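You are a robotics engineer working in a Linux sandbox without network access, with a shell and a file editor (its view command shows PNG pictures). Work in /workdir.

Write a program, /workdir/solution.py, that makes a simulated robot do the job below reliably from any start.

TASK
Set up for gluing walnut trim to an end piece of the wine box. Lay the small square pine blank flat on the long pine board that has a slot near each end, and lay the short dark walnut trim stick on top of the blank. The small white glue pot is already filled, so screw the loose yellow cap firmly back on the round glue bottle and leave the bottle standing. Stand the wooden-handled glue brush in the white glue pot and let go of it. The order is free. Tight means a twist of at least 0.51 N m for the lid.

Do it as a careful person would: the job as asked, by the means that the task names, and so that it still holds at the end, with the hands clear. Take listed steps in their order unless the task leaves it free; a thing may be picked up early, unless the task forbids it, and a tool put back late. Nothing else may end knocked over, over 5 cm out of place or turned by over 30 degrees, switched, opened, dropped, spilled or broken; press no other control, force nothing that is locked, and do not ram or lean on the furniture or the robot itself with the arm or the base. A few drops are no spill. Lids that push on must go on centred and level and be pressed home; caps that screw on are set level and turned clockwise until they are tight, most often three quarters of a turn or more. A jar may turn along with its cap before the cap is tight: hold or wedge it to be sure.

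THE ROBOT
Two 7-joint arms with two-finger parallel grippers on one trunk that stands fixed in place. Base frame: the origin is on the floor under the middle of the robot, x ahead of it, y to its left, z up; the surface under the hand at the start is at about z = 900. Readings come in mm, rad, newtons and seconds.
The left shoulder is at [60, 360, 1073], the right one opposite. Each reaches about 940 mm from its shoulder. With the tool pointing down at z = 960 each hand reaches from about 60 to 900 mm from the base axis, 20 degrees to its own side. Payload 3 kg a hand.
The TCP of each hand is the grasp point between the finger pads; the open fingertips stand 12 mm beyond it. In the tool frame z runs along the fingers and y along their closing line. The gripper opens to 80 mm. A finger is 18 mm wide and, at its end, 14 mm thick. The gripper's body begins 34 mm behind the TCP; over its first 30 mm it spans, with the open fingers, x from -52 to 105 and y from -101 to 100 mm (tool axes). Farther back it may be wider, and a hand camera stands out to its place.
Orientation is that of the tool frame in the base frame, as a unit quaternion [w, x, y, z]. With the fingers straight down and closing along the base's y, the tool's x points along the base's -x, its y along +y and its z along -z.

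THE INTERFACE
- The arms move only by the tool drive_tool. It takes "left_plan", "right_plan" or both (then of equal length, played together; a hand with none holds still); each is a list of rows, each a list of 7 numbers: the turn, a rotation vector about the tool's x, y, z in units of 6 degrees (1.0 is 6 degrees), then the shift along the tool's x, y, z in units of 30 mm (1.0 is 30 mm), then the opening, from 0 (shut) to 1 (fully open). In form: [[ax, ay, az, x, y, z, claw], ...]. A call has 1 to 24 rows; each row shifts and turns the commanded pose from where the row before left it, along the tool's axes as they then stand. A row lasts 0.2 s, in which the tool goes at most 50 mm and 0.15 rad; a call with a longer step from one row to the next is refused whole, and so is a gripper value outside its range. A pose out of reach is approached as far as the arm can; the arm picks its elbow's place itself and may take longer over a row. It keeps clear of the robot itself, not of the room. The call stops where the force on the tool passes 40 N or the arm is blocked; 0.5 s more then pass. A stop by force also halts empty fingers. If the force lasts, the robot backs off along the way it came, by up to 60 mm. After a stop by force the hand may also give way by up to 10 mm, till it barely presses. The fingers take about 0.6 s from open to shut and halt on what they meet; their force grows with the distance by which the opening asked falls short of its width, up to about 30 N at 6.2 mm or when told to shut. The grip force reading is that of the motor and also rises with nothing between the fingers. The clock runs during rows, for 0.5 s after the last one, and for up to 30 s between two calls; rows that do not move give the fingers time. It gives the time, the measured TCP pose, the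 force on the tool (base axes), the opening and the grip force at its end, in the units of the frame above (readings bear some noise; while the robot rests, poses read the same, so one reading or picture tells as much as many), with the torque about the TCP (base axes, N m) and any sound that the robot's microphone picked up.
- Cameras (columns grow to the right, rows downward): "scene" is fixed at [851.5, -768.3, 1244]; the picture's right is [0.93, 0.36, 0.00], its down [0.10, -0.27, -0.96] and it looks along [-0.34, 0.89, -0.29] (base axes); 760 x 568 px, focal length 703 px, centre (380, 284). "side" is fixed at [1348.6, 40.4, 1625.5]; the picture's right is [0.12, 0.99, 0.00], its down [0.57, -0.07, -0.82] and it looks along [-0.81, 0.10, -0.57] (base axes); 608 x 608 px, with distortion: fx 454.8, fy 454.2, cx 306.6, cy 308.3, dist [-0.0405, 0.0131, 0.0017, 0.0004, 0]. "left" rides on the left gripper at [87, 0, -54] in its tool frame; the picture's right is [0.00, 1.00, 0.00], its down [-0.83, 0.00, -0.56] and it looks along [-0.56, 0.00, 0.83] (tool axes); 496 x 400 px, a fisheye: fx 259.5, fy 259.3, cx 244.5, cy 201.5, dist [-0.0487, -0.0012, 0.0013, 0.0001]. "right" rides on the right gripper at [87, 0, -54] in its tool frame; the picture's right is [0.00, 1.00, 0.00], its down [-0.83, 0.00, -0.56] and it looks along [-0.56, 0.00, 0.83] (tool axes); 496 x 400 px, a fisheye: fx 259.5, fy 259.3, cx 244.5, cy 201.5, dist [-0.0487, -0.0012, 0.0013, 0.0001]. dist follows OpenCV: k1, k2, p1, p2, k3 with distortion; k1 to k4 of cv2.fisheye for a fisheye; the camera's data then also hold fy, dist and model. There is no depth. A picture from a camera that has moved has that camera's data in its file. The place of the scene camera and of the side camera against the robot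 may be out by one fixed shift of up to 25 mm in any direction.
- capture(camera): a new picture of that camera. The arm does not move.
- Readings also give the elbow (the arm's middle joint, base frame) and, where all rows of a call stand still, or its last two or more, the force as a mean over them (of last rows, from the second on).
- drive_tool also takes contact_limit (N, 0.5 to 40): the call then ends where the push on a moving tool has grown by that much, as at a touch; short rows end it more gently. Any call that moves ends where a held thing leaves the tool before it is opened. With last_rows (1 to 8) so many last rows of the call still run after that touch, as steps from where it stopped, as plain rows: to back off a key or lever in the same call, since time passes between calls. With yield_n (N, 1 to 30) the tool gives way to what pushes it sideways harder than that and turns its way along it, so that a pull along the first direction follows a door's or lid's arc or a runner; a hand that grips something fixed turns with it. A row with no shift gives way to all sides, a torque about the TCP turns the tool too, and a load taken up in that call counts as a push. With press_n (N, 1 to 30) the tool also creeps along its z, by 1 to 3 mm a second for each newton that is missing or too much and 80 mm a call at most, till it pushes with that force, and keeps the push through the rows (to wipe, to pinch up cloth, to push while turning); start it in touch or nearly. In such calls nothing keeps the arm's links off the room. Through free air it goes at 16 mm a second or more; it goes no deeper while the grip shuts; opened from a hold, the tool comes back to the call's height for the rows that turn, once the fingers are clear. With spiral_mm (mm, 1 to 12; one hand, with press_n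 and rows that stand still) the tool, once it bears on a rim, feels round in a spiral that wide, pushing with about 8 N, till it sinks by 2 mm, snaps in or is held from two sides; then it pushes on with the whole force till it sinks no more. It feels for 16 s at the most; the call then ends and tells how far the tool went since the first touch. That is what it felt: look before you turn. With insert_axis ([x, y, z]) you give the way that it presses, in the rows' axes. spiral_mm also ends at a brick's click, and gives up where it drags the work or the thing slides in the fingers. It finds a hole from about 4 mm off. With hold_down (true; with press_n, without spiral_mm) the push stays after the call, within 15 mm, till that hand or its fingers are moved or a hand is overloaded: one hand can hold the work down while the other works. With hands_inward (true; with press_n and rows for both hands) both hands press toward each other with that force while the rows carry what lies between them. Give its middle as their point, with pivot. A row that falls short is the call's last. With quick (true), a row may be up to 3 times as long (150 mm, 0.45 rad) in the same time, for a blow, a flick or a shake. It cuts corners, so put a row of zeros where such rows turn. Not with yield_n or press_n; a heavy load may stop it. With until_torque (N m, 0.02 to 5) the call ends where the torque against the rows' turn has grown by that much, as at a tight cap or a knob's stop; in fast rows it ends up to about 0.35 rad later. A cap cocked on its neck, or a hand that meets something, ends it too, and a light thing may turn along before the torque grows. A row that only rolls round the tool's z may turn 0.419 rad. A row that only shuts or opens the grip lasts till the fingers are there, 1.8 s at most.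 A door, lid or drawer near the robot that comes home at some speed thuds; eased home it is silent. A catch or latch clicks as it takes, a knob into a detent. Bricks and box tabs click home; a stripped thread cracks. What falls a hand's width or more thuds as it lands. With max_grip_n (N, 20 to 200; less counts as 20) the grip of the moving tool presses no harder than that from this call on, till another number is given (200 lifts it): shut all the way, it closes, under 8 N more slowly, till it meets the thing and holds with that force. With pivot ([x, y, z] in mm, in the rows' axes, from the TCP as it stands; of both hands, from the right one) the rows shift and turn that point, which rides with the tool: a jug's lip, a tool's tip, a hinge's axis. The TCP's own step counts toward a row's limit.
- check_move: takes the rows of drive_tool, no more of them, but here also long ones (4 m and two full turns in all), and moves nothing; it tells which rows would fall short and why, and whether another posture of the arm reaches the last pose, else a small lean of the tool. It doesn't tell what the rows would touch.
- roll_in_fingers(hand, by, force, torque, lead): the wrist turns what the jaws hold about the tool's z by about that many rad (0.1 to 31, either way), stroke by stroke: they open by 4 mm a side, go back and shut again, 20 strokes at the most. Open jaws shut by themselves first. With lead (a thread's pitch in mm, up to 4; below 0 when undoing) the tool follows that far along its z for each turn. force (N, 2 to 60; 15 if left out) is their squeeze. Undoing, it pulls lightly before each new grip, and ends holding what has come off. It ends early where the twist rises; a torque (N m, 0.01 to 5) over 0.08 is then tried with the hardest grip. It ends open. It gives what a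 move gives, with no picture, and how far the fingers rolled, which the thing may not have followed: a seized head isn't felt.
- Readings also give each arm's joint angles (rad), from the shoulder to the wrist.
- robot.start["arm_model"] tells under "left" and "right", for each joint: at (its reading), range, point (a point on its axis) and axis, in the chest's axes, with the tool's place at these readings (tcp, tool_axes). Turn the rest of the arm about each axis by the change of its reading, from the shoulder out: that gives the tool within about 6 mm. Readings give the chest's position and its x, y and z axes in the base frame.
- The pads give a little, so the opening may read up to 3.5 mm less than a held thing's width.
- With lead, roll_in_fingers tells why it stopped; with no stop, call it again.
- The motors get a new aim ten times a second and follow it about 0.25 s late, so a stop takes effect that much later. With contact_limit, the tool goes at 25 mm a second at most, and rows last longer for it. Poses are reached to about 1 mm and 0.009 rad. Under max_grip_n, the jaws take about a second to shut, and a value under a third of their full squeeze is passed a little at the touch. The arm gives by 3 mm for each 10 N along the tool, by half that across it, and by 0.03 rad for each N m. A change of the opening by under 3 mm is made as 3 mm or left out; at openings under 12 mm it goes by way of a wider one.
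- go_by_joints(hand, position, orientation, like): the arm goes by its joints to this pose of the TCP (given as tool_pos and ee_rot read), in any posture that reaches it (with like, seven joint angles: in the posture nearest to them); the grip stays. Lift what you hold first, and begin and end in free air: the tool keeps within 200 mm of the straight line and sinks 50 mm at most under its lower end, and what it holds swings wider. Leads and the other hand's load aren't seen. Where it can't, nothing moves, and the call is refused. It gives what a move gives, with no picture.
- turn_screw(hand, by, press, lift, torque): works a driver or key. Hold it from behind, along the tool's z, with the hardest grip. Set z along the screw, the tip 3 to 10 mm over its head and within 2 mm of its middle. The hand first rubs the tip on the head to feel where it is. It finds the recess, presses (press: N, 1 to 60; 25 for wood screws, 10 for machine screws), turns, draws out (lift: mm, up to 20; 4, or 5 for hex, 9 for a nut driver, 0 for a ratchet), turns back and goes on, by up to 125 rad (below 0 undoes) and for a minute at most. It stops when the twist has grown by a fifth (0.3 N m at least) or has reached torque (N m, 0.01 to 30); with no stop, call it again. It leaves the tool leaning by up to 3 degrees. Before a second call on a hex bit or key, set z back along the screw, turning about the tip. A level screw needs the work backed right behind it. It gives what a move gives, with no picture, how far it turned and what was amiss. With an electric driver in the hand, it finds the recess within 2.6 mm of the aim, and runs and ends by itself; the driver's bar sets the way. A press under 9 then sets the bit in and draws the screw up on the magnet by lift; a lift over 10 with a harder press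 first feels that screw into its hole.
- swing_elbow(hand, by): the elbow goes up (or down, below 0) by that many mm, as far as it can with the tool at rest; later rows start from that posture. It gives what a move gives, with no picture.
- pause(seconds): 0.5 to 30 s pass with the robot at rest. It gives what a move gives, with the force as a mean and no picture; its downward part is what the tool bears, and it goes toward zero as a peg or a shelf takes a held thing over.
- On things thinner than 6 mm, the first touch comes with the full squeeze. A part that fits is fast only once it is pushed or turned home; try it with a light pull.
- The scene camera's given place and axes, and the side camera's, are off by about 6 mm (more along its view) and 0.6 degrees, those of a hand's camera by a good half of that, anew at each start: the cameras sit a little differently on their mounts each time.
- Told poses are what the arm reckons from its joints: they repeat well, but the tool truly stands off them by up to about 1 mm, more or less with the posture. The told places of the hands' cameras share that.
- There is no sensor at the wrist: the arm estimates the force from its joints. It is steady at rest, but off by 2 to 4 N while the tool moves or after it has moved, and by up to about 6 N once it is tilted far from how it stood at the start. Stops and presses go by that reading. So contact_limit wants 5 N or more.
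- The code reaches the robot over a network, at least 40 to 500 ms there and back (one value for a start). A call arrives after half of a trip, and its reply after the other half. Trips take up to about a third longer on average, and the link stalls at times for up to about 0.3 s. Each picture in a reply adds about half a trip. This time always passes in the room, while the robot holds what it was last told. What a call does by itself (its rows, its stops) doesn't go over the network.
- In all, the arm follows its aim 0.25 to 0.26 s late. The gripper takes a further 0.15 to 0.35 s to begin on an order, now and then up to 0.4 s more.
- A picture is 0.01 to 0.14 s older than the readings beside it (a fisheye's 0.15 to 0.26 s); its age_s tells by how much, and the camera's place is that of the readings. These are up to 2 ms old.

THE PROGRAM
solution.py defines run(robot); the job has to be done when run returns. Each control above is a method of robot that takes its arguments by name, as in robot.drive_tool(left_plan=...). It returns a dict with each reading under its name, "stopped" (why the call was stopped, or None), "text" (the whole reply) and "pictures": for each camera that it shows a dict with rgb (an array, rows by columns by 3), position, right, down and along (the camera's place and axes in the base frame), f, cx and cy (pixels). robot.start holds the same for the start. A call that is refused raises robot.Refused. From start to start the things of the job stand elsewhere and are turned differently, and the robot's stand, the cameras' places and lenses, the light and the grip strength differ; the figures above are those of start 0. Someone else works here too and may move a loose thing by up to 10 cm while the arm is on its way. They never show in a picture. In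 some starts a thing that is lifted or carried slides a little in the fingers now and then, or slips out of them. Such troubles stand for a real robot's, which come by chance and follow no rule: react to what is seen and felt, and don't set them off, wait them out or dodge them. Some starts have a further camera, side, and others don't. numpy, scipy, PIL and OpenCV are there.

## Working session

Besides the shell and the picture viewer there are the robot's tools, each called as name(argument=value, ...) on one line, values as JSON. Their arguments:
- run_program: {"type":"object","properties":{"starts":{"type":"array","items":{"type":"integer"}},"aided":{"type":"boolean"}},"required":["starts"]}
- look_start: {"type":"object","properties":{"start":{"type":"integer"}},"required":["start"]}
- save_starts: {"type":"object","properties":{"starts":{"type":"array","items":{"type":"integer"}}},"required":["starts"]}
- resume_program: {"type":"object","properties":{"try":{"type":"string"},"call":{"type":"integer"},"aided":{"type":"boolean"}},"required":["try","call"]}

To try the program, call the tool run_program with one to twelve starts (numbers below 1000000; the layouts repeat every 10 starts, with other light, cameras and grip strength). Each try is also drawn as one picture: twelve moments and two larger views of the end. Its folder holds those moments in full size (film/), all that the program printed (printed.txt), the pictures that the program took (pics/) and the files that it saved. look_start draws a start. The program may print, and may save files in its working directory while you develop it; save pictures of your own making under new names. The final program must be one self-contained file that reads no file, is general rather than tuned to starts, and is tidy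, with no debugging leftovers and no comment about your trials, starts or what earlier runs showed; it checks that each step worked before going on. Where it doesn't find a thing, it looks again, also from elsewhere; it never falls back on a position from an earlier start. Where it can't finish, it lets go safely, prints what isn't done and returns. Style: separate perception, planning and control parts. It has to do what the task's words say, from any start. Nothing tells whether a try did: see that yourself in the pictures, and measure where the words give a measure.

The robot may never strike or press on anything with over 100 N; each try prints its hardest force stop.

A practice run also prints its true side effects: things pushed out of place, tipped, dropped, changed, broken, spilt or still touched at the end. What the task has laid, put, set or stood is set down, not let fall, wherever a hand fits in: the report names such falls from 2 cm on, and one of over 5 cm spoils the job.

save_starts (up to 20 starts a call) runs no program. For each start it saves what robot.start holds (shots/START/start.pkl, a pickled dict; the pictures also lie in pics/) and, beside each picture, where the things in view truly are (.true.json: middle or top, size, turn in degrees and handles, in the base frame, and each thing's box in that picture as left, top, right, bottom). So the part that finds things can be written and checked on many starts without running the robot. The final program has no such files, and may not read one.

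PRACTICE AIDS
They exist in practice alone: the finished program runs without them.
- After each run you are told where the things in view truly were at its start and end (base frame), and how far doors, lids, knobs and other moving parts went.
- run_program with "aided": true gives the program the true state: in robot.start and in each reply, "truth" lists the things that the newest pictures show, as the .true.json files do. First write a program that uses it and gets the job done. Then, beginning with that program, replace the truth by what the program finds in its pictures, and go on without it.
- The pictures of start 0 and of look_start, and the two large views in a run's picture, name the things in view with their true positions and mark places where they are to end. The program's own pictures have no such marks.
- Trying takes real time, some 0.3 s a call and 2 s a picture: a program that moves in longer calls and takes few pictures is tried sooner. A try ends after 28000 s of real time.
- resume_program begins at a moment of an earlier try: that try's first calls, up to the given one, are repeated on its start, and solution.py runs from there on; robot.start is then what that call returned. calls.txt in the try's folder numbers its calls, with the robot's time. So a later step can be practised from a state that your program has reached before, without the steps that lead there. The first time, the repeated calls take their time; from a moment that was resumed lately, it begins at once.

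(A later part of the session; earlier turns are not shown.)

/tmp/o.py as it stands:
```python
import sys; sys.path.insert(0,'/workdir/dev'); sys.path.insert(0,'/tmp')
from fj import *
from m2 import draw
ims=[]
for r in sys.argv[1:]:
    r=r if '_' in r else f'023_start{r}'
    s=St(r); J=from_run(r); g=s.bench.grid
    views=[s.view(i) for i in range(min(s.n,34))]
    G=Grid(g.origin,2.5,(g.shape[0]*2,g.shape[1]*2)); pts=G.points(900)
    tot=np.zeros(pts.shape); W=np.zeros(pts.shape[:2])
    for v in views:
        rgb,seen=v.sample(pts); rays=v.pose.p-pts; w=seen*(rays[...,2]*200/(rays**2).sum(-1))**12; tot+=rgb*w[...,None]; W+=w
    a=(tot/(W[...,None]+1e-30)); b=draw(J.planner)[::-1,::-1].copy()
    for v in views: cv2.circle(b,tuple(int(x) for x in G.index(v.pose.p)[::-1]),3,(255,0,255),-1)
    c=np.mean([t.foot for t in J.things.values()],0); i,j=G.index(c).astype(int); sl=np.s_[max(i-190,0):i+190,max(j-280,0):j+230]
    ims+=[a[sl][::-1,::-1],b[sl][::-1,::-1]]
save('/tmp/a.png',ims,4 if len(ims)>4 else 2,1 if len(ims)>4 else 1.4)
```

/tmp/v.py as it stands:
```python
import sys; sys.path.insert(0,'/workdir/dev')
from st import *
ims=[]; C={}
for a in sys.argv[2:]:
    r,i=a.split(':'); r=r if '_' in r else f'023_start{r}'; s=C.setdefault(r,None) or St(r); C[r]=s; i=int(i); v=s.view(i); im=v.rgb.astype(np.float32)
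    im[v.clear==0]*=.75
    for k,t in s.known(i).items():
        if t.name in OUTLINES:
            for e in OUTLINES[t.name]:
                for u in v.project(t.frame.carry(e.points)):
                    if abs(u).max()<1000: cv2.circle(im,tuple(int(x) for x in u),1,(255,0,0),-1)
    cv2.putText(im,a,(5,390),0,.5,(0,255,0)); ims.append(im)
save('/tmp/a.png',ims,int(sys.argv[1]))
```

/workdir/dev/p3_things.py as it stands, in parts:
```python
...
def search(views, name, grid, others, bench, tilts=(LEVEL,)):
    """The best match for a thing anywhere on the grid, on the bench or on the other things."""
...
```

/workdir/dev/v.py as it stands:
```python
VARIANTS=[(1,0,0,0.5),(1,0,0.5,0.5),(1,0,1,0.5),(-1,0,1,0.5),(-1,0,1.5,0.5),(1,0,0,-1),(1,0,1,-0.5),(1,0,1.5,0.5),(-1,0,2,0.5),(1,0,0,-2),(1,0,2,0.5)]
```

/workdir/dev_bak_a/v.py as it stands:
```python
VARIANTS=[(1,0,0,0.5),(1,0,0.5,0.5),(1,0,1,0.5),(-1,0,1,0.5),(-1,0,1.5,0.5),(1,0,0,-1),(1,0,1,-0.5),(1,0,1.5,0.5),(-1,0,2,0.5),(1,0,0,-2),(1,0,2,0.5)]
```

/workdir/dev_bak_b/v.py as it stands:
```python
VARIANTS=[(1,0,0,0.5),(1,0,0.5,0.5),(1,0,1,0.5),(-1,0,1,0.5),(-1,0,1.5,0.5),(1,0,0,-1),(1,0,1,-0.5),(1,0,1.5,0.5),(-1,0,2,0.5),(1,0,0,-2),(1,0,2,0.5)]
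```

View /tmp/a.png

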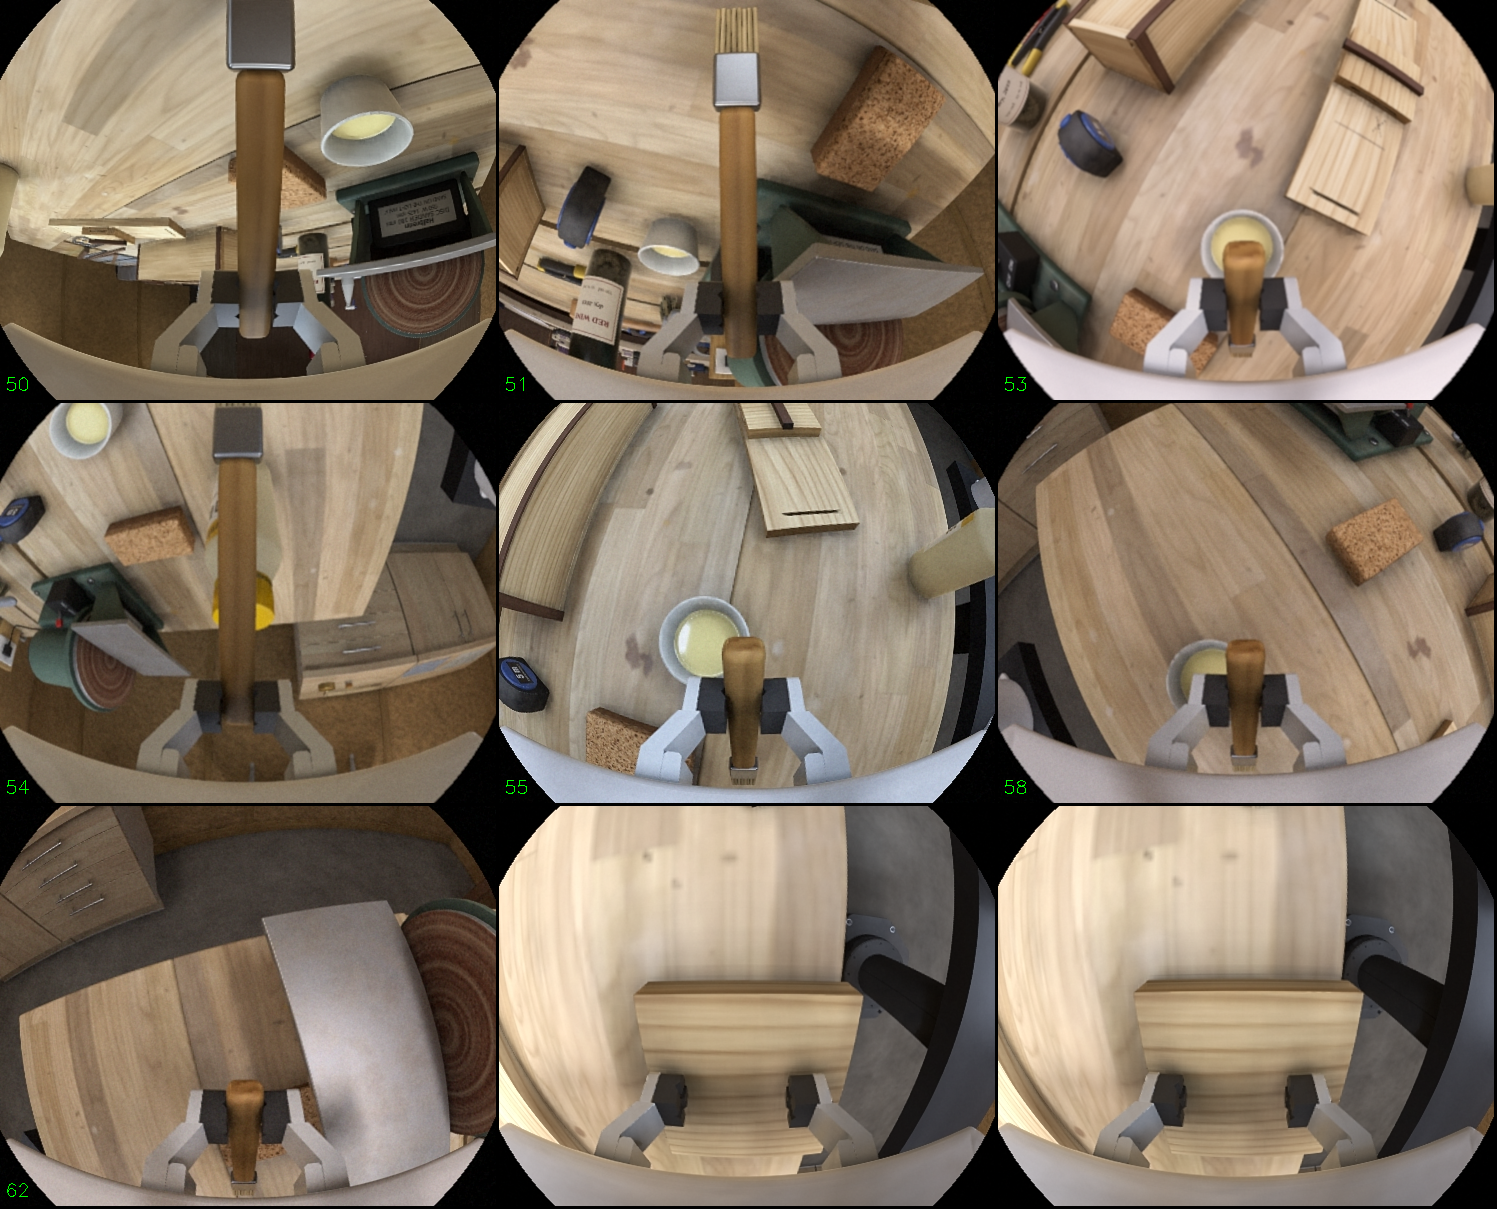

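```bash
cd /workdir/runs; python3 - <<'EOF'
import glob,re
for f in sorted(glob.glob('/workdir/runs/02[3-7]*/log.txt')):
    g=t=e=None
    for l in open(f):
        if 'begin' in l and 'standing' in l: g=l.split('standing')[1].strip()
        if '  touch ' in l: t=l.split()[2]
        if '  ease p' in l: e=re.search(r"'tilt': (\d+)",l).group(1); 
        if '  eased' in l: print(f.split('/')[3],g,'touch',t,'ease',e,'->',re.search(r"'tilt': (\d+)",l).group(1))
EOF
sed -n 1,60p /workdir/dev/e6.py
```

```text
023_start33 (0, 0, 36.0, -50) 120 60 0 touch -3.4 ease 90 -> 90
023_start34 (0, -20, 36.0, -66) 260 120 0 touch -3.0 ease 90 -> 90
023_start35 (0, 0, 36.0, -50) 120 24 0 touch -1.3 ease 90 -> 90
023_start38 (0, -10, 36.0, -50) 240 24 0 touch -1.7 ease 90 -> 90
023_start39 (0, 0, 36.0, -50) 100 24 0 touch -2.1 ease 90 -> 90
024_start40 (180, 10, 36.0, -50) 140 touch 1.9 ease 90 -> 103
024_start43 (0, -10, 36.0, -50) 100 50 0 touch -2.7 ease 90 -> 90
024_start44 (180, 0, 36.0, -50) 260 touch -0.2 ease 90 -> 90
024_start45 (0, 0, 36.0, -50) 100 touch -2.6 ease 90 -> 90
024_start46 (0, 0, 36.0, -50) 140 50 0 touch -1.8 ease 90 -> 90
024_start47 (180, 0, 25.0, -25) 120 touch -0.1 ease 91 -> 90
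024_start48 (0, 0, 36.0, -50) 240 touch -0.9 ease 92 -> 93
024_start49 (0, 0, 36.0, -50) 100 touch -3.6 ease 90 -> 90
027_start50 (180, 10, 36.0, -50) 140 touch 0.7 ease 90 -> 90
027_start51 (180, 30, 36.0, -50) 200 touch 1.3 ease 91 -> 101
027_start53 (0, -10, 36.0, -50) 120 50 0 touch 0.7 ease 90 -> 90
027_start54 (180, 20, 36.0, -66) 260 110 0 touch 4.4 ease 93 -> 94
027_start55 (0, 0, 36.0, -50) 100 touch 1.4 ease 90 -> 90
027_start56 (0, 0, 36.0, -50) 140 50 0 touch 5.5 ease 90 -> 90
027_start57 (0, 0, 36.0, -50) 120 touch 0.2 ease 91 -> 91
027_start58 (0, 0, 36.0, -50) 240 touch 3.1 ease 94 -> 108
027_start59 (0, 0, 36.0, -50) 100 touch 0.3 ease 90 -> 90
027_start62 (0, 0, 36.0, -66) 300 50 0 touch -0.2 ease 90 -> 90
def run(robot):
    np.set_printoptions(precision=1,suppress=True,linewidth=170)
    rig=Rig(robot); h='left'; T={}
    oc=rig.call
    def call(c,**a):
        r=oc(c,**a)
        for x in r.get('truth') or []:
            if 'centre' in x: T[x['name']]=x
        return r
    rig.call=call
    rig.claws[h]=0
    rig.drive(h,[rig.pose(h)]); rig.look(h)
    pot=at_height(T['glue pot']['centre'],904)
    pose=rig.pose(h); y=pose.R[:,1]; facing=bearing(np.cross(y,UP))
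    if heading(facing)@pose.R[:,2]>0: facing+=180
    def tip():
        b=T['glue brush']; c=np.array(b['centre']); tilt=b['tilt']
        F=pitched(c,facing,tilt if abs(wrap(b['yaw']-facing))<90 or tilt==90 else tilt)
        return F@Pose(np.array([80.,0,0]),np.eye(3))
    in_tip=tip().inverse()@pose
    for side,r,lean,gap in VARIANTS:
        goal=pitched(pot+heading(facing)*side*r,facing,90+side*lean)@in_tip
        mid=pitched(pot+UP*8,facing,90)@in_tip
        rig.move(h,mid,8,1); rig.move(h,goal.raised(6),3,0.7); rig.move(h,goal.raised(gap),2,0.6)
        b=T['glue brush']; s=f"side {side} r {r} lean {lean} gap {gap}: held {np.array(b['centre'])-pot} {b['tilt']} F {rig.borne(h):.1f}"
        w=rig.width(h); s+=f" w {w} {rig.jaws(h,w+1.6,12)} {rig.readings[h+'_grasp_force']} {T['glue brush']['tilt']} {rig.jaws(h,w+4.8,6)}"; s+=f" open {T['glue brush']['tilt']}"; rig.jaws(h,40); rig.call('pause',seconds=3); rig.drive(h,[rig.pose(h)])
        b=T['glue brush']; print(s,'-> free',np.array(b['centre'])-pot,b['tilt'],b['yaw'],'pot',T['glue pot']['centre'])
        if abs(b['tilt']-90)>11: break
        rig.move(h,tip()@in_tip,3,0.7); rig.jaws(h,0); in_tip=tip().inverse()@rig.pose(h)
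```

```bash
cd /workdir/dev; grep -B7 -A3 "TROUBLE in watch" ../runs/027_start50/log.txt ../runs/027_start62/log.txt ../runs/027_start57/log.txt | cut -c21-190; OMP_NUM_THREADS=1 python3 /tmp/o.py 027_start51; cp /tmp/a.png /tmp/b.png; OMP_NUM_THREADS=1 python3 /tmp/v.py 3 027_start51:85 027_start51:86 027_start51:87 027_start58:64 027_start58:65 027_start58:66
```

```text
log.txt- 583.7 == drag [] call 328 pic 40 real 752
log.txt- 601.6   begin right c0.2 dragging  435 12
log.txt- 605.9   at hover p=[ 564.1  -48.6 1031.3] w=79.5 F=[-0.2, -0.9, -0.5]
log.txt- 607.1   watch pic 41 blank [559.1 -41.6 900. ] 160 s1.00 err [0.1 0.4] 0
log.txt- 610.8    truth blank [560.0, -101.0, 909.0] -16.0 0
log.txt- 610.8   at above p=[564.2 -47.3 956.5] w=43.5 F=[0.3, -1.4, -0.8]
log.txt- 612.0    truth blank [561.0, -141.0, 909.0] -17.0 0
log.txt: 612.0 !! TROUBLE in watch the blank is not where it was pic 42 call 338
log.txt- 612.0 == let_go [] call 338 pic 43 real 769
log.txt- 619.1 == check [] call 342 pic 43 real 771
log.txt- 619.1 == inspect ['board'] call 342 pic 43 real 771

log.txt- 270.7   at away p=[514.  290.1 963.7] w=34.2 F=[-1.3, 0.9, -0.9]
log.txt- 275.6 == drag [] call 159 pic 32 real 715
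log.txt- 279.4   begin left c1.9 dragging  75 12
log.txt- 282.2   at hover p=[ 314.5  425.8 1031.7] w=80.2 F=[-1.4, 0.2, 1.6]
log.txt- 283.2   watch pic 33 blank [313.5 429.3 900. ] 45 s1.00 err [-0.5  0.3] -0
log.txt- 286.5    truth blank [404.0, 388.0, 909.0] 36.0 0
log.txt- 286.5   at above p=[316.  426.5 956.7] w=44.1 F=[-0.5, 1.6, 1.3]
log.txt: 287.6 !! TROUBLE in watch the blank is not where it was pic 34 call 169
log.txt- 287.6 == let_go [] call 169 pic 35 real 725
log.txt- 293.7 == check [] call 173 pic 35 real 728
log.txt- 293.7 == inspect ['board'] call 173 pic 35 real 728

log.txt- 810.0    trim [784.7  -6.9 936. ] 23 s1.00 err [0.7 1.1] -0 
log.txt- 810.0 == stand_brush [] call 462 pic 63 real 939
log.txt- 827.8   begin left c4.3 standing (180, 0, 36.0, -25) 120
log.txt- 831.4   at hover p=[701.9 414.8 987.4] w=79.8 F=[-1.1, 0.8, 1.7]
log.txt- 832.6   watch pic 64 brush [689. 436. 900.] 123 s1.00 err [-0.  1.] 1
log.txt- 835.8    truth brush [674.0, 485.0, 905.0] 119.0 0
log.txt- 835.8   at above p=[702.4 414.5 943.5] w=36.2 F=[-1.1, 0.8, 1.1]
log.txt: 837.0 !! TROUBLE in watch the brush is not where it was pic 65 call 473
log.txt- 837.0 == let_go [] call 473 pic 66 real 980
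log.txt- 845.8 == check [] call 477 pic 66 real 983
log.txt- 845.8 == inspect ['pot'] call 477 pic 66 real 983
```

View /tmp/a.png

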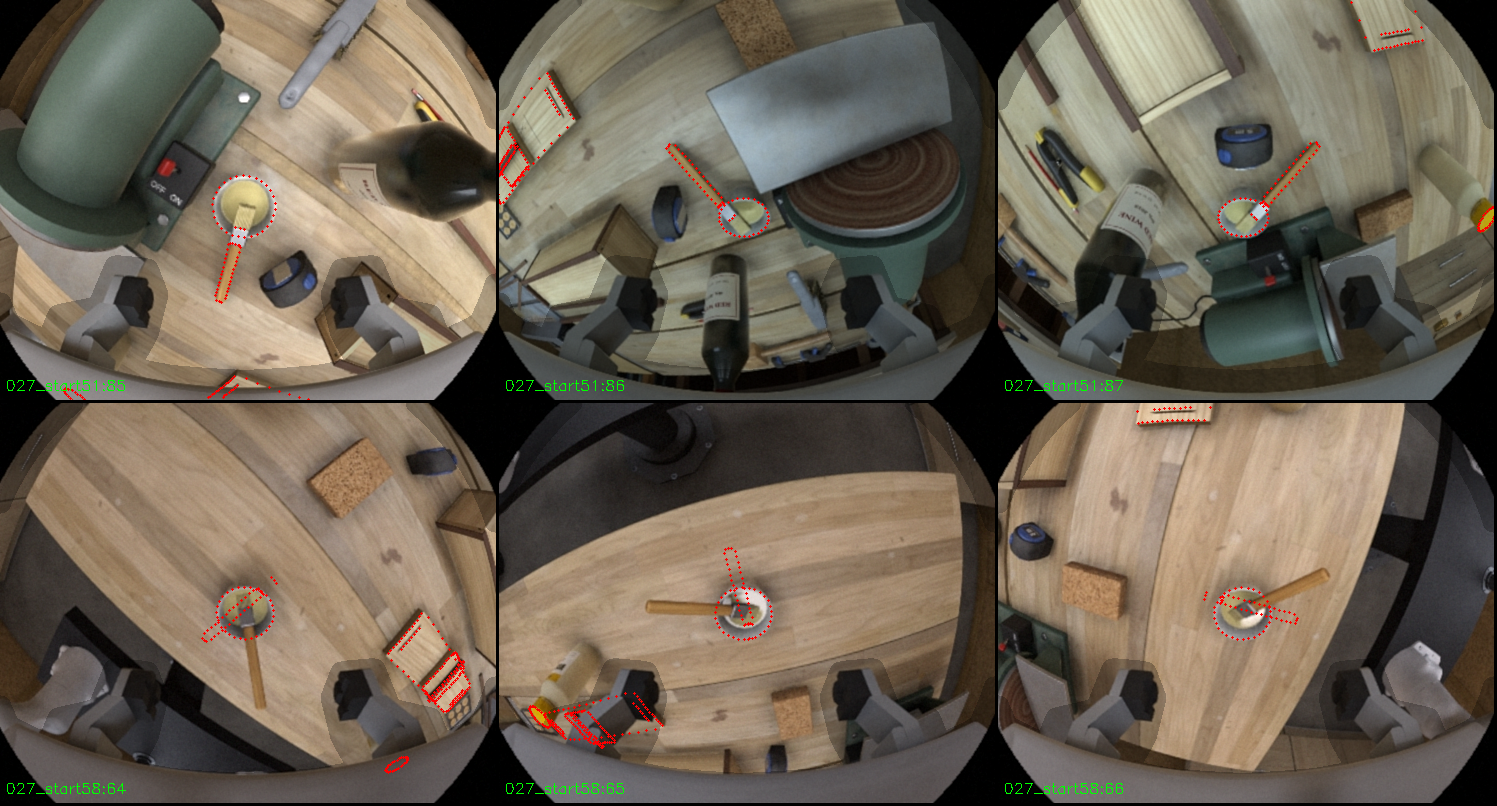

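View /tmp/b.png

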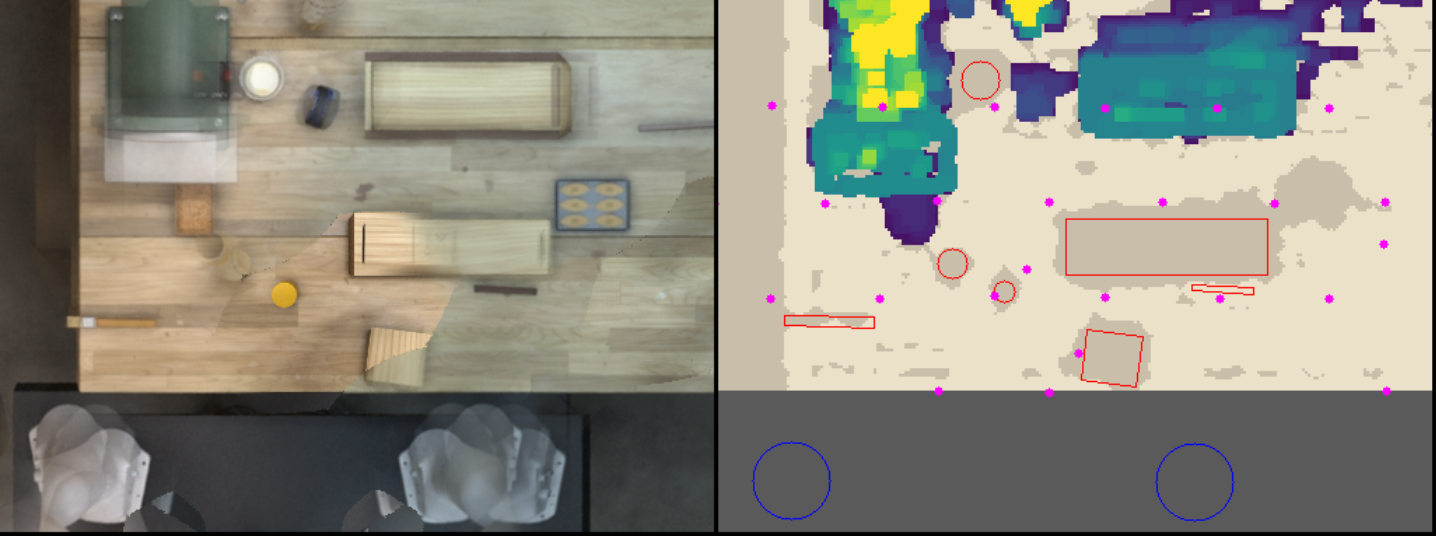

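```bash
cd /workdir; ls; ls dev; wc -l dev/p*.py
```

```text
crop.py
dev
dev_bak_a
dev_bak_b
lst.py
mm.py
mont.py
pics
runs
shots
solution.py
start0
build.py
cam.py
data.py
dbg.py
diag.py
e1.py
e2.py
e3.py
e4.py
e5.py
e6.py
e7.py
ed.py
ev.py
fj.py
k1.py
kin0.py
lib.py
mk6.sh
old
p0_base.py
p1_view.py
p2_bench.py
p3_things.py
p4_body.py
p5_plan.py
p6_ways.py
p7_rig.py
p8_worker.py
p9_job.py
s1.py
s2.py
st.py
v.py
why.py
xl.py
   113 dev/p0_base.py
   213 dev/p1_view.py
   117 dev/p2_bench.py
   237 dev/p3_things.py
   141 dev/p4_body.py
   272 dev/p5_plan.py
   324 dev/p6_ways.py
   135 dev/p7_rig.py
   301 dev/p8_worker.py
   380 dev/p9_job.py
  2233 total
```

```bash
cd /workdir/dev; cat p0_base.py p3_things.py
```

```text
"""Sets up for gluing: blank on the board, trim on the blank, cap on the bottle, brush in the pot.

The file has four parts: perception (pictures to places), planning (places to motions),
control (motions to robot calls) and the job (the steps, their checks and retries).
Lengths are in mm, angles in degrees unless they are joint angles.
"""
import heapq
import itertools
from contextlib import contextmanager, suppress
from dataclasses import dataclass, field, replace
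from functools import cache, cached_property, partial
from typing import Callable

import cv2
import numpy as np
from scipy import ndimage, optimize
from scipy.spatial.transform import Rotation

HANDS = ("left", "right")
UP = np.array([0.0, 0.0, 1.0])
BENCH = 900.0


class Trouble(Exception):
    """A step went otherwise than planned."""


def other(hand):
    return HANDS[1 - HANDS.index(hand)]


def unit(vector):
    return np.asarray(vector, float) / np.linalg.norm(vector)


def heading(degrees):
    return np.array([np.cos(np.radians(degrees)), np.sin(np.radians(degrees)), 0.0])


def bearing(vector):
    return float(np.degrees(np.arctan2(vector[1], vector[0])))


def wrap(degrees, period=360.0):
    return (degrees + period / 2) % period - period / 2


def turn(axis, degrees):
    return Rotation.from_rotvec(unit(axis) * np.radians(degrees)).as_matrix()


def at_height(point, z):
    return np.array([point[0], point[1], z], float)


@dataclass(frozen=True)
class Pose:
    """A place and an orientation, whose axes are the columns of R."""
    p: np.ndarray
    R: np.ndarray

    @staticmethod
    def facing(point, z, x):
        z = unit(z)
        x = unit(x - z * (x @ z))
        return Pose(np.asarray(point, float), np.column_stack([x, np.cross(z, x), z]))

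    @staticmethod
    def down(point, yaw, lean=0.0):
        """Fingers down, the camera looking towards `yaw`; `lean` swings the fingers to the camera's side."""
        return Pose(np.asarray(point, float), Pose.facing(point, -UP, -heading(yaw)).R @ turn([0, 1, 0], lean))

    def __matmul__(self, inner):
        return Pose(self.p + self.R @ inner.p, self.R @ inner.R)

    def inverse(self):
        return Pose(-self.R.T @ self.p, self.R.T)

    def carry(self, points):
        return np.asarray(points, float) @ self.R.T + self.p

    def local(self, points):
        return (np.asarray(points, float) - self.p) @ self.R

    def shifted(self, by):
        return Pose(self.p + by, self.R)

    def raised(self, by):
        return self.shifted(UP * by)

    def backed(self, by):
        return self.shifted(-self.R[:, 2] * by)

    def swung(self, axis, degrees, about=None):
        about = self.p if about is None else about
        rotation = turn(axis, degrees)
        return Pose(about + rotation @ (self.p - about), rotation @ self.R)

    def gap(self, to):
        """The distance and the angle to another pose."""
        cosine = (np.trace(self.R.T @ to.R) - 1) / 2
        return float(np.linalg.norm(to.p - self.p)), float(np.degrees(np.arccos(np.clip(cosine, -1, 1))))

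    def line_to(self, to, step, angle_step):
        """Evenly spaced poses from just after this one up to the other."""
        distance, angle = self.gap(to)
        count = max(1, int(np.ceil(max(distance / step, angle / angle_step))))
        shares = np.arange(1, count + 1) / count
        whole = Rotation.from_matrix(self.R.T @ to.R).as_rotvec()
        turns = Rotation.from_rotvec(shares[:, None] * whole).as_matrix()
        return [Pose(self.p + share * (to.p - self.p), self.R @ part) for share, part in zip(shares, turns)]


# ---------------------------------------------------------------- perception: the things of the job

SIZES = {"blank": (90.0, 100.0, 18.0), "board": (360.0, 100.0, 18.0), "trim": (110.0, 12.0, 10.0),
         "brush": (160.0, 19.0, 11.0), "bottle": (58.0, 58.0, 168.0), "cap": (40.0, 40.0, 20.0),
         "pot": (72.0, 72.0, 40.0), "capped bottle": (58.0, 58.0, 172.0), "upright brush": (24.0, 24.0, 160.0)}
ROUND = ("bottle", "cap", "pot", "capped bottle", "upright brush")
WIDTHS = {"blank": 18.0, "trim": 12.0, "brush": 14.0, "cap": 40.0, "bottle": 36.0, "capped bottle": 40.0}
POT_FLOOR = 4.0
BASES = {"blank": ("board",), "trim": ("board", "blank"), "cap": ("board", "blank"), "brush": ("board", "blank", "pot")}
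LEVEL = (0.0, 0.0)
STICK_TILTS = [(0.0, float(sign * pitch)) for sign in (1, -1) for pitch in range(5, 30, 3)]
TILTS = {"trim": STICK_TILTS, "brush": STICK_TILTS,
         "blank": [tuple(heading(way)[:2] * slope) for way in range(0, 360, 30) for slope in (6, 10, 14, 19)]}


@dataclass(frozen=True)
class Thing:
    """`foot` is the middle of the underside; the brush's yaw points to its bristles; `tilt` is about its own x and y.

    `matches` tells how well each of the edges that were in view matched the pictures."""
    name: str
    foot: np.ndarray
    yaw: float = 0.0
    tilt: tuple = LEVEL
    matches: tuple = ()

    @property
    def sighted(self):
        return len(self.matches) / len(OUTLINES[self.name])

    @property
    def score(self):
        return float(verdict(self.matches)) if self.matches else 0.0

    @property
    def level(self):
        return self.tilt == LEVEL

    @property
    def size(self):
        return np.array(SIZES[self.name])

    @cached_property
    def frame(self):
        return Pose(self.foot, turn(UP, self.yaw) @ Rotation.from_rotvec(np.radians([*self.tilt, 0])).as_matrix())

    @property
    def top(self):
        return self.frame.carry(UP * self.size[2])

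    def underside(self, inset=0.0):
        """Points all over the underside, keeping `inset` from its border."""
        halves = self.size[:2] / 2 - inset
        points = np.dstack(np.meshgrid(*(np.linspace(-half, half, int(half / 2.5) + 2) for half in halves), 0)).reshape(-1, 3)
        return self.frame.carry(points[np.linalg.norm(points, axis=1) <= halves[0]] if self.name in ROUND else points)

    def distance(self, points):
        """From points to the thing's surface; below zero inside it."""
        beyond = np.abs(self.frame.local(points) - UP * self.size[2] / 2) - self.size / 2
        if self.name in ROUND:
            radial = np.linalg.norm((points - self.foot)[..., :2], axis=-1) - self.size[0] / 2
            beyond = np.stack([radial, beyond[..., 2]], -1)
        return np.linalg.norm(np.maximum(beyond, 0), axis=-1) + np.minimum(beyond.max(-1), 0)


@dataclass(frozen=True)
class Edge:
    """Points along an edge of a thing, in its frame; inside, `cue` is higher than outside by `contrast` at least.

    Where the side under the edge faces the camera and looks alike, the outline lies `drop` lower."""
    points: np.ndarray
    normals: np.ndarray
    cue: int
    contrast: float
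    drop: float = 0.0


def straight(start, end, z, *looks):
    """The inside is on the left, seen from above."""
    start, end = at_height(start, z), at_height(end, z)
    count = int(np.clip(np.linalg.norm(end - start) / 7, 3, 14))
    shares = (np.arange(count)[:, None] + 0.8) / (count + 0.6)
    return Edge(start + shares * (end - start), np.tile(unit(np.cross(end - start, UP)), (count, 1)), *looks)


def rectangle(first, last, width, z, *looks):
    ends = [(first, -width / 2), (last, -width / 2), (last, width / 2), (first, width / 2)]
    return [straight(a, b, z, *looks) for a, b in zip(ends, ends[1:] + ends[:1])]


def circle(radius, z, *looks):
    thirds = np.array([heading(angle) for angle in range(0, 360, 12)]).reshape(3, -1, 3)
    return [Edge(normals * radius + UP * z, normals, *looks) for normals in thirds]


OUTLINES = {
    "board": rectangle(-180, 180, 100, 18, LIGHT, 0.1)
    + [straight((x, -side), (x, side), 18, LIGHT, 0.12) for x, side in ((161, 30), (-161, -30))],
    "blank": rectangle(-45, 45, 100, 18, PINE, 0.12),
    "trim": rectangle(-55, 55, 12, 10, WALNUT, 0.55, 10)[::2] + rectangle(-55, 55, 12, 10, WALNUT, 0.28, 10)[1::2],
    "brush": rectangle(-80, 28, 14, 6, ORANGE, 0.5)[::2] + rectangle(-80, 28, 14, 10, ORANGE, 0.5)[1::2]
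    + rectangle(29, 52, 19, 11.5, GREY, 0.25)[1::2],
    "bottle": circle(15.3, 168, LIGHT, -0.4),
    "cap": circle(19.6, 20, YELLOW, 0.5, 20),
    "capped bottle": circle(19.6, 172, YELLOW, 0.4, 20),
    "pot": circle(35.5, 40, GREY, 0.17)}
PADDING = 90
HALF_TURN_ALIKE = ("board", "blank", "trim")
SURE = {"board": 0.7, "bottle": 0.7, "pot": 0.64, "cap": 0.6, "brush": 0.6, "trim": 0.74, "blank": 0.72, "capped bottle": 0.5}


def verdict(edge_scores):
    """One score from those of the edges: the weakest counts as much as all the others."""
    return (np.mean(edge_scores, 0) + np.min(edge_scores, 0)) / 2


def candidates(plane, name, grid, base, tilt):
    """The places on the grid where the thing's outline fits, the best first; `plane(cue, z)` is a padded picture."""
    height = base - Thing(name, np.zeros(3), 0.0, tilt).underside()[:, 2].min()

    def read(cue, point):
        i, j = np.round(point[:2] / grid.cell).astype(int) + PADDING
        return plane(cue, 2 * round(point[2] / 2))[i:i + grid.shape[0], j:j + grid.shape[1]]

    period = 180 if name in HALF_TURN_ALIKE else 360
    best, yaws = np.full((2, *grid.shape), -1.0)
    for yaw in [0] if name in ROUND else np.arange(0, period, 450 / SIZES[name][0]):
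        scores, frame = [], Thing(name, UP * height, yaw, tilt).frame
        for edge in OUTLINES[name]:
            steps = [(read(edge.cue, point - 3 * normal) - read(edge.cue, point + 3 * normal)) / edge.contrast
                     for point, normal in zip(frame.carry(edge.points), edge.normals @ frame.R.T)]
            scores.append(np.nan_to_num(np.clip(steps, -0.5, 1), nan=0.3).mean(0))
        score = verdict(scores)
        yaws[score > best] = yaw
        best = np.maximum(best, score)
    peaks = np.argwhere(best == ndimage.maximum_filter(best, 9))
    peaks = sorted(map(tuple, peaks), key=lambda peak: -best[peak])[:300 if tilt == LEVEL else 20]
    return [Thing(name, grid.point(peak, height), yaws[peak], tilt, (best[peak],)) for peak in peaks]


def profiles(views, thing, offsets):
    """For each edge, its cue across each of its points, in units of its contrast; NaN where it is hidden."""
    frame = thing.frame

    def sight(view, edge):
        points, normals = frame.carry(edge.points), edge.normals @ frame.R.T
        facing = ((view.pose.p - points) * normals).sum(1) > 0
        lines = (points - UP * edge.drop * facing[:, None])[:, None] + offsets[:, None] * normals[:, None]
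        values, seen = view.sample(lines, edge.cue)
        return values / edge.contrast, (seen.all(1) * nearness(view, points))[:, None]

    return [weighted_mean(sight(view, edge) for view in views) for edge in OUTLINES[thing.name]]


def fit(views, thing, reach=5.0):
    """Moves a thing by up to `reach` until its outline lies on the pictures' edges, and scores the match."""
    edges = OUTLINES[thing.name]
    points, normals = (np.vstack(part) for part in zip(*((edge.points, edge.normals) for edge in edges)))
    arm = np.linalg.norm(points[:, :2], axis=1).max()
    levers = np.column_stack([normals[:, :2], np.cross(points, normals)[:, 2] / arm])
    for span in (reach, reach / 3, 0.6):
        offsets = np.arange(-2 * span - 3, 2 * span + 3.01, 0.25)
        slope = -ndimage.gaussian_filter1d(np.vstack(profiles(views, thing, offsets)), 4, axis=1, order=1) * 16
        sharpness = np.nan_to_num(slope / (1 + np.abs(slope)))
        steps = np.linspace(-span, span, 13)
        moves = np.array(list(itertools.product(steps, steps, [0] if thing.name in ROUND else steps)))
        across = (moves @ levers.T - offsets[0]) / 0.25
        rows = np.broadcast_to(np.arange(len(points)), across.shape)
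        x, y, spin = moves[ndimage.map_coordinates(sharpness, [rows, across], order=1).sum(1).argmax()]
        thing = replace(thing, foot=thing.frame.carry([x, y, 0]), yaw=thing.yaw + np.degrees(spin / arm))
    steps = [np.clip(profile[:, 0] - profile[:, 1], -0.5, 1) for profile in profiles(views, thing, np.array([-2.2, 2.2]))]
    seen = [step[np.isfinite(step)] for step in steps]
    return replace(thing, matches=tuple(each.mean() for each, step in zip(seen, steps) if len(each) > 0.3 * len(step) and len(each) > 1))


def certain(thing, margin=0.0):
    return thing.sighted > 0.65 and thing.score >= SURE[thing.name] + margin


def refuted(thing, below):
    return thing.sighted > 0.3 and np.mean(thing.matches) < below


def supports(things, thing):
    """The level things under a thing's middle that it could rest on."""
    return tuple(name for name in BASES.get(thing.name, ()) if name in things and things[name].level
                 and things[name].distance(at_height(thing.foot, things[name].top[2] - 1)) < 0)


def contacts(things, thing):
    """The things that a thing rests on or leans against."""
    return tuple(name for name, each in things.items() if each.distance(thing.underside()).min() < (1.5 if thing.level else 6))


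def plausible(thing, others, bench):
    """Whether the thing would rest on something there, without being inside another."""
    def gap(points):
        return min((each.distance(points).min() for each in others.values()), default=np.inf)

    if bench.depth(thing.foot) < 0 or gap(thing.underside(5) + UP * 5) < 0:
        return False
    if thing.level:
        return abs(max([BENCH] + [others[name].top[2] for name in supports(others, thing)]) - thing.foot[2]) < 2
    underside = thing.underside()
    return abs(gap(underside[underside[:, 2] > thing.foot[2] - 1])) < 3


def merit(thing):
    return thing.score * (thing.sighted > 0.65) - 0.05 * (not thing.level)


def search(views, name, grid, others, bench, tilts=(LEVEL,)):
    """The best match for a thing anywhere on the grid, on the bench or on the other things."""
    @cache
    def plane(cue, z):
        return np.pad(blend(views, grid.points(z), cue), PADDING, constant_values=np.nan)

    bases = [others[each] for each in BASES.get(name, ()) if each in others and others[each].level]
    guesses = []
    for base, tilt in itertools.product({BENCH} | {each.top[2] for each in bases}, tilts):
        if tilt == LEVEL or base < BENCH + (20 if name == "trim" else 1):
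            guesses += itertools.islice((guess for guess in candidates(plane, name, grid, base, tilt) if plausible(guess, others, bench)), 6)
    found = [fit(views, guess) for guess in sorted(guesses, key=lambda guess: -guess.score)[:20]]
    return max(found, key=merit, default=Thing(name, np.zeros(3)))


def handle_shows(view, pot):
    """Whether the brush's handle rises straight out of the pot, as a bar of its colour."""
    sideways = unit(np.cross(UP, view.pose.p - pot.foot))
    across, heights = np.meshgrid(np.arange(-36.0, 37.0), np.arange(70.0, 155.0, 3.0))
    colour, seen = view.sample(pot.foot + across[..., None] * sideways + heights[..., None] * UP, ORANGE)
    rows = seen.all(1)
    if rows.sum() < 12:
        return False
    bar = ndimage.uniform_filter1d(colour[rows], 7, axis=1)
    contrast = np.clip((bar[:, 14:-14] - np.maximum(bar[:, :-28], bar[:, 28:])) / 0.4, 0, 1)
    return contrast.mean(0).max() > 0.5
```

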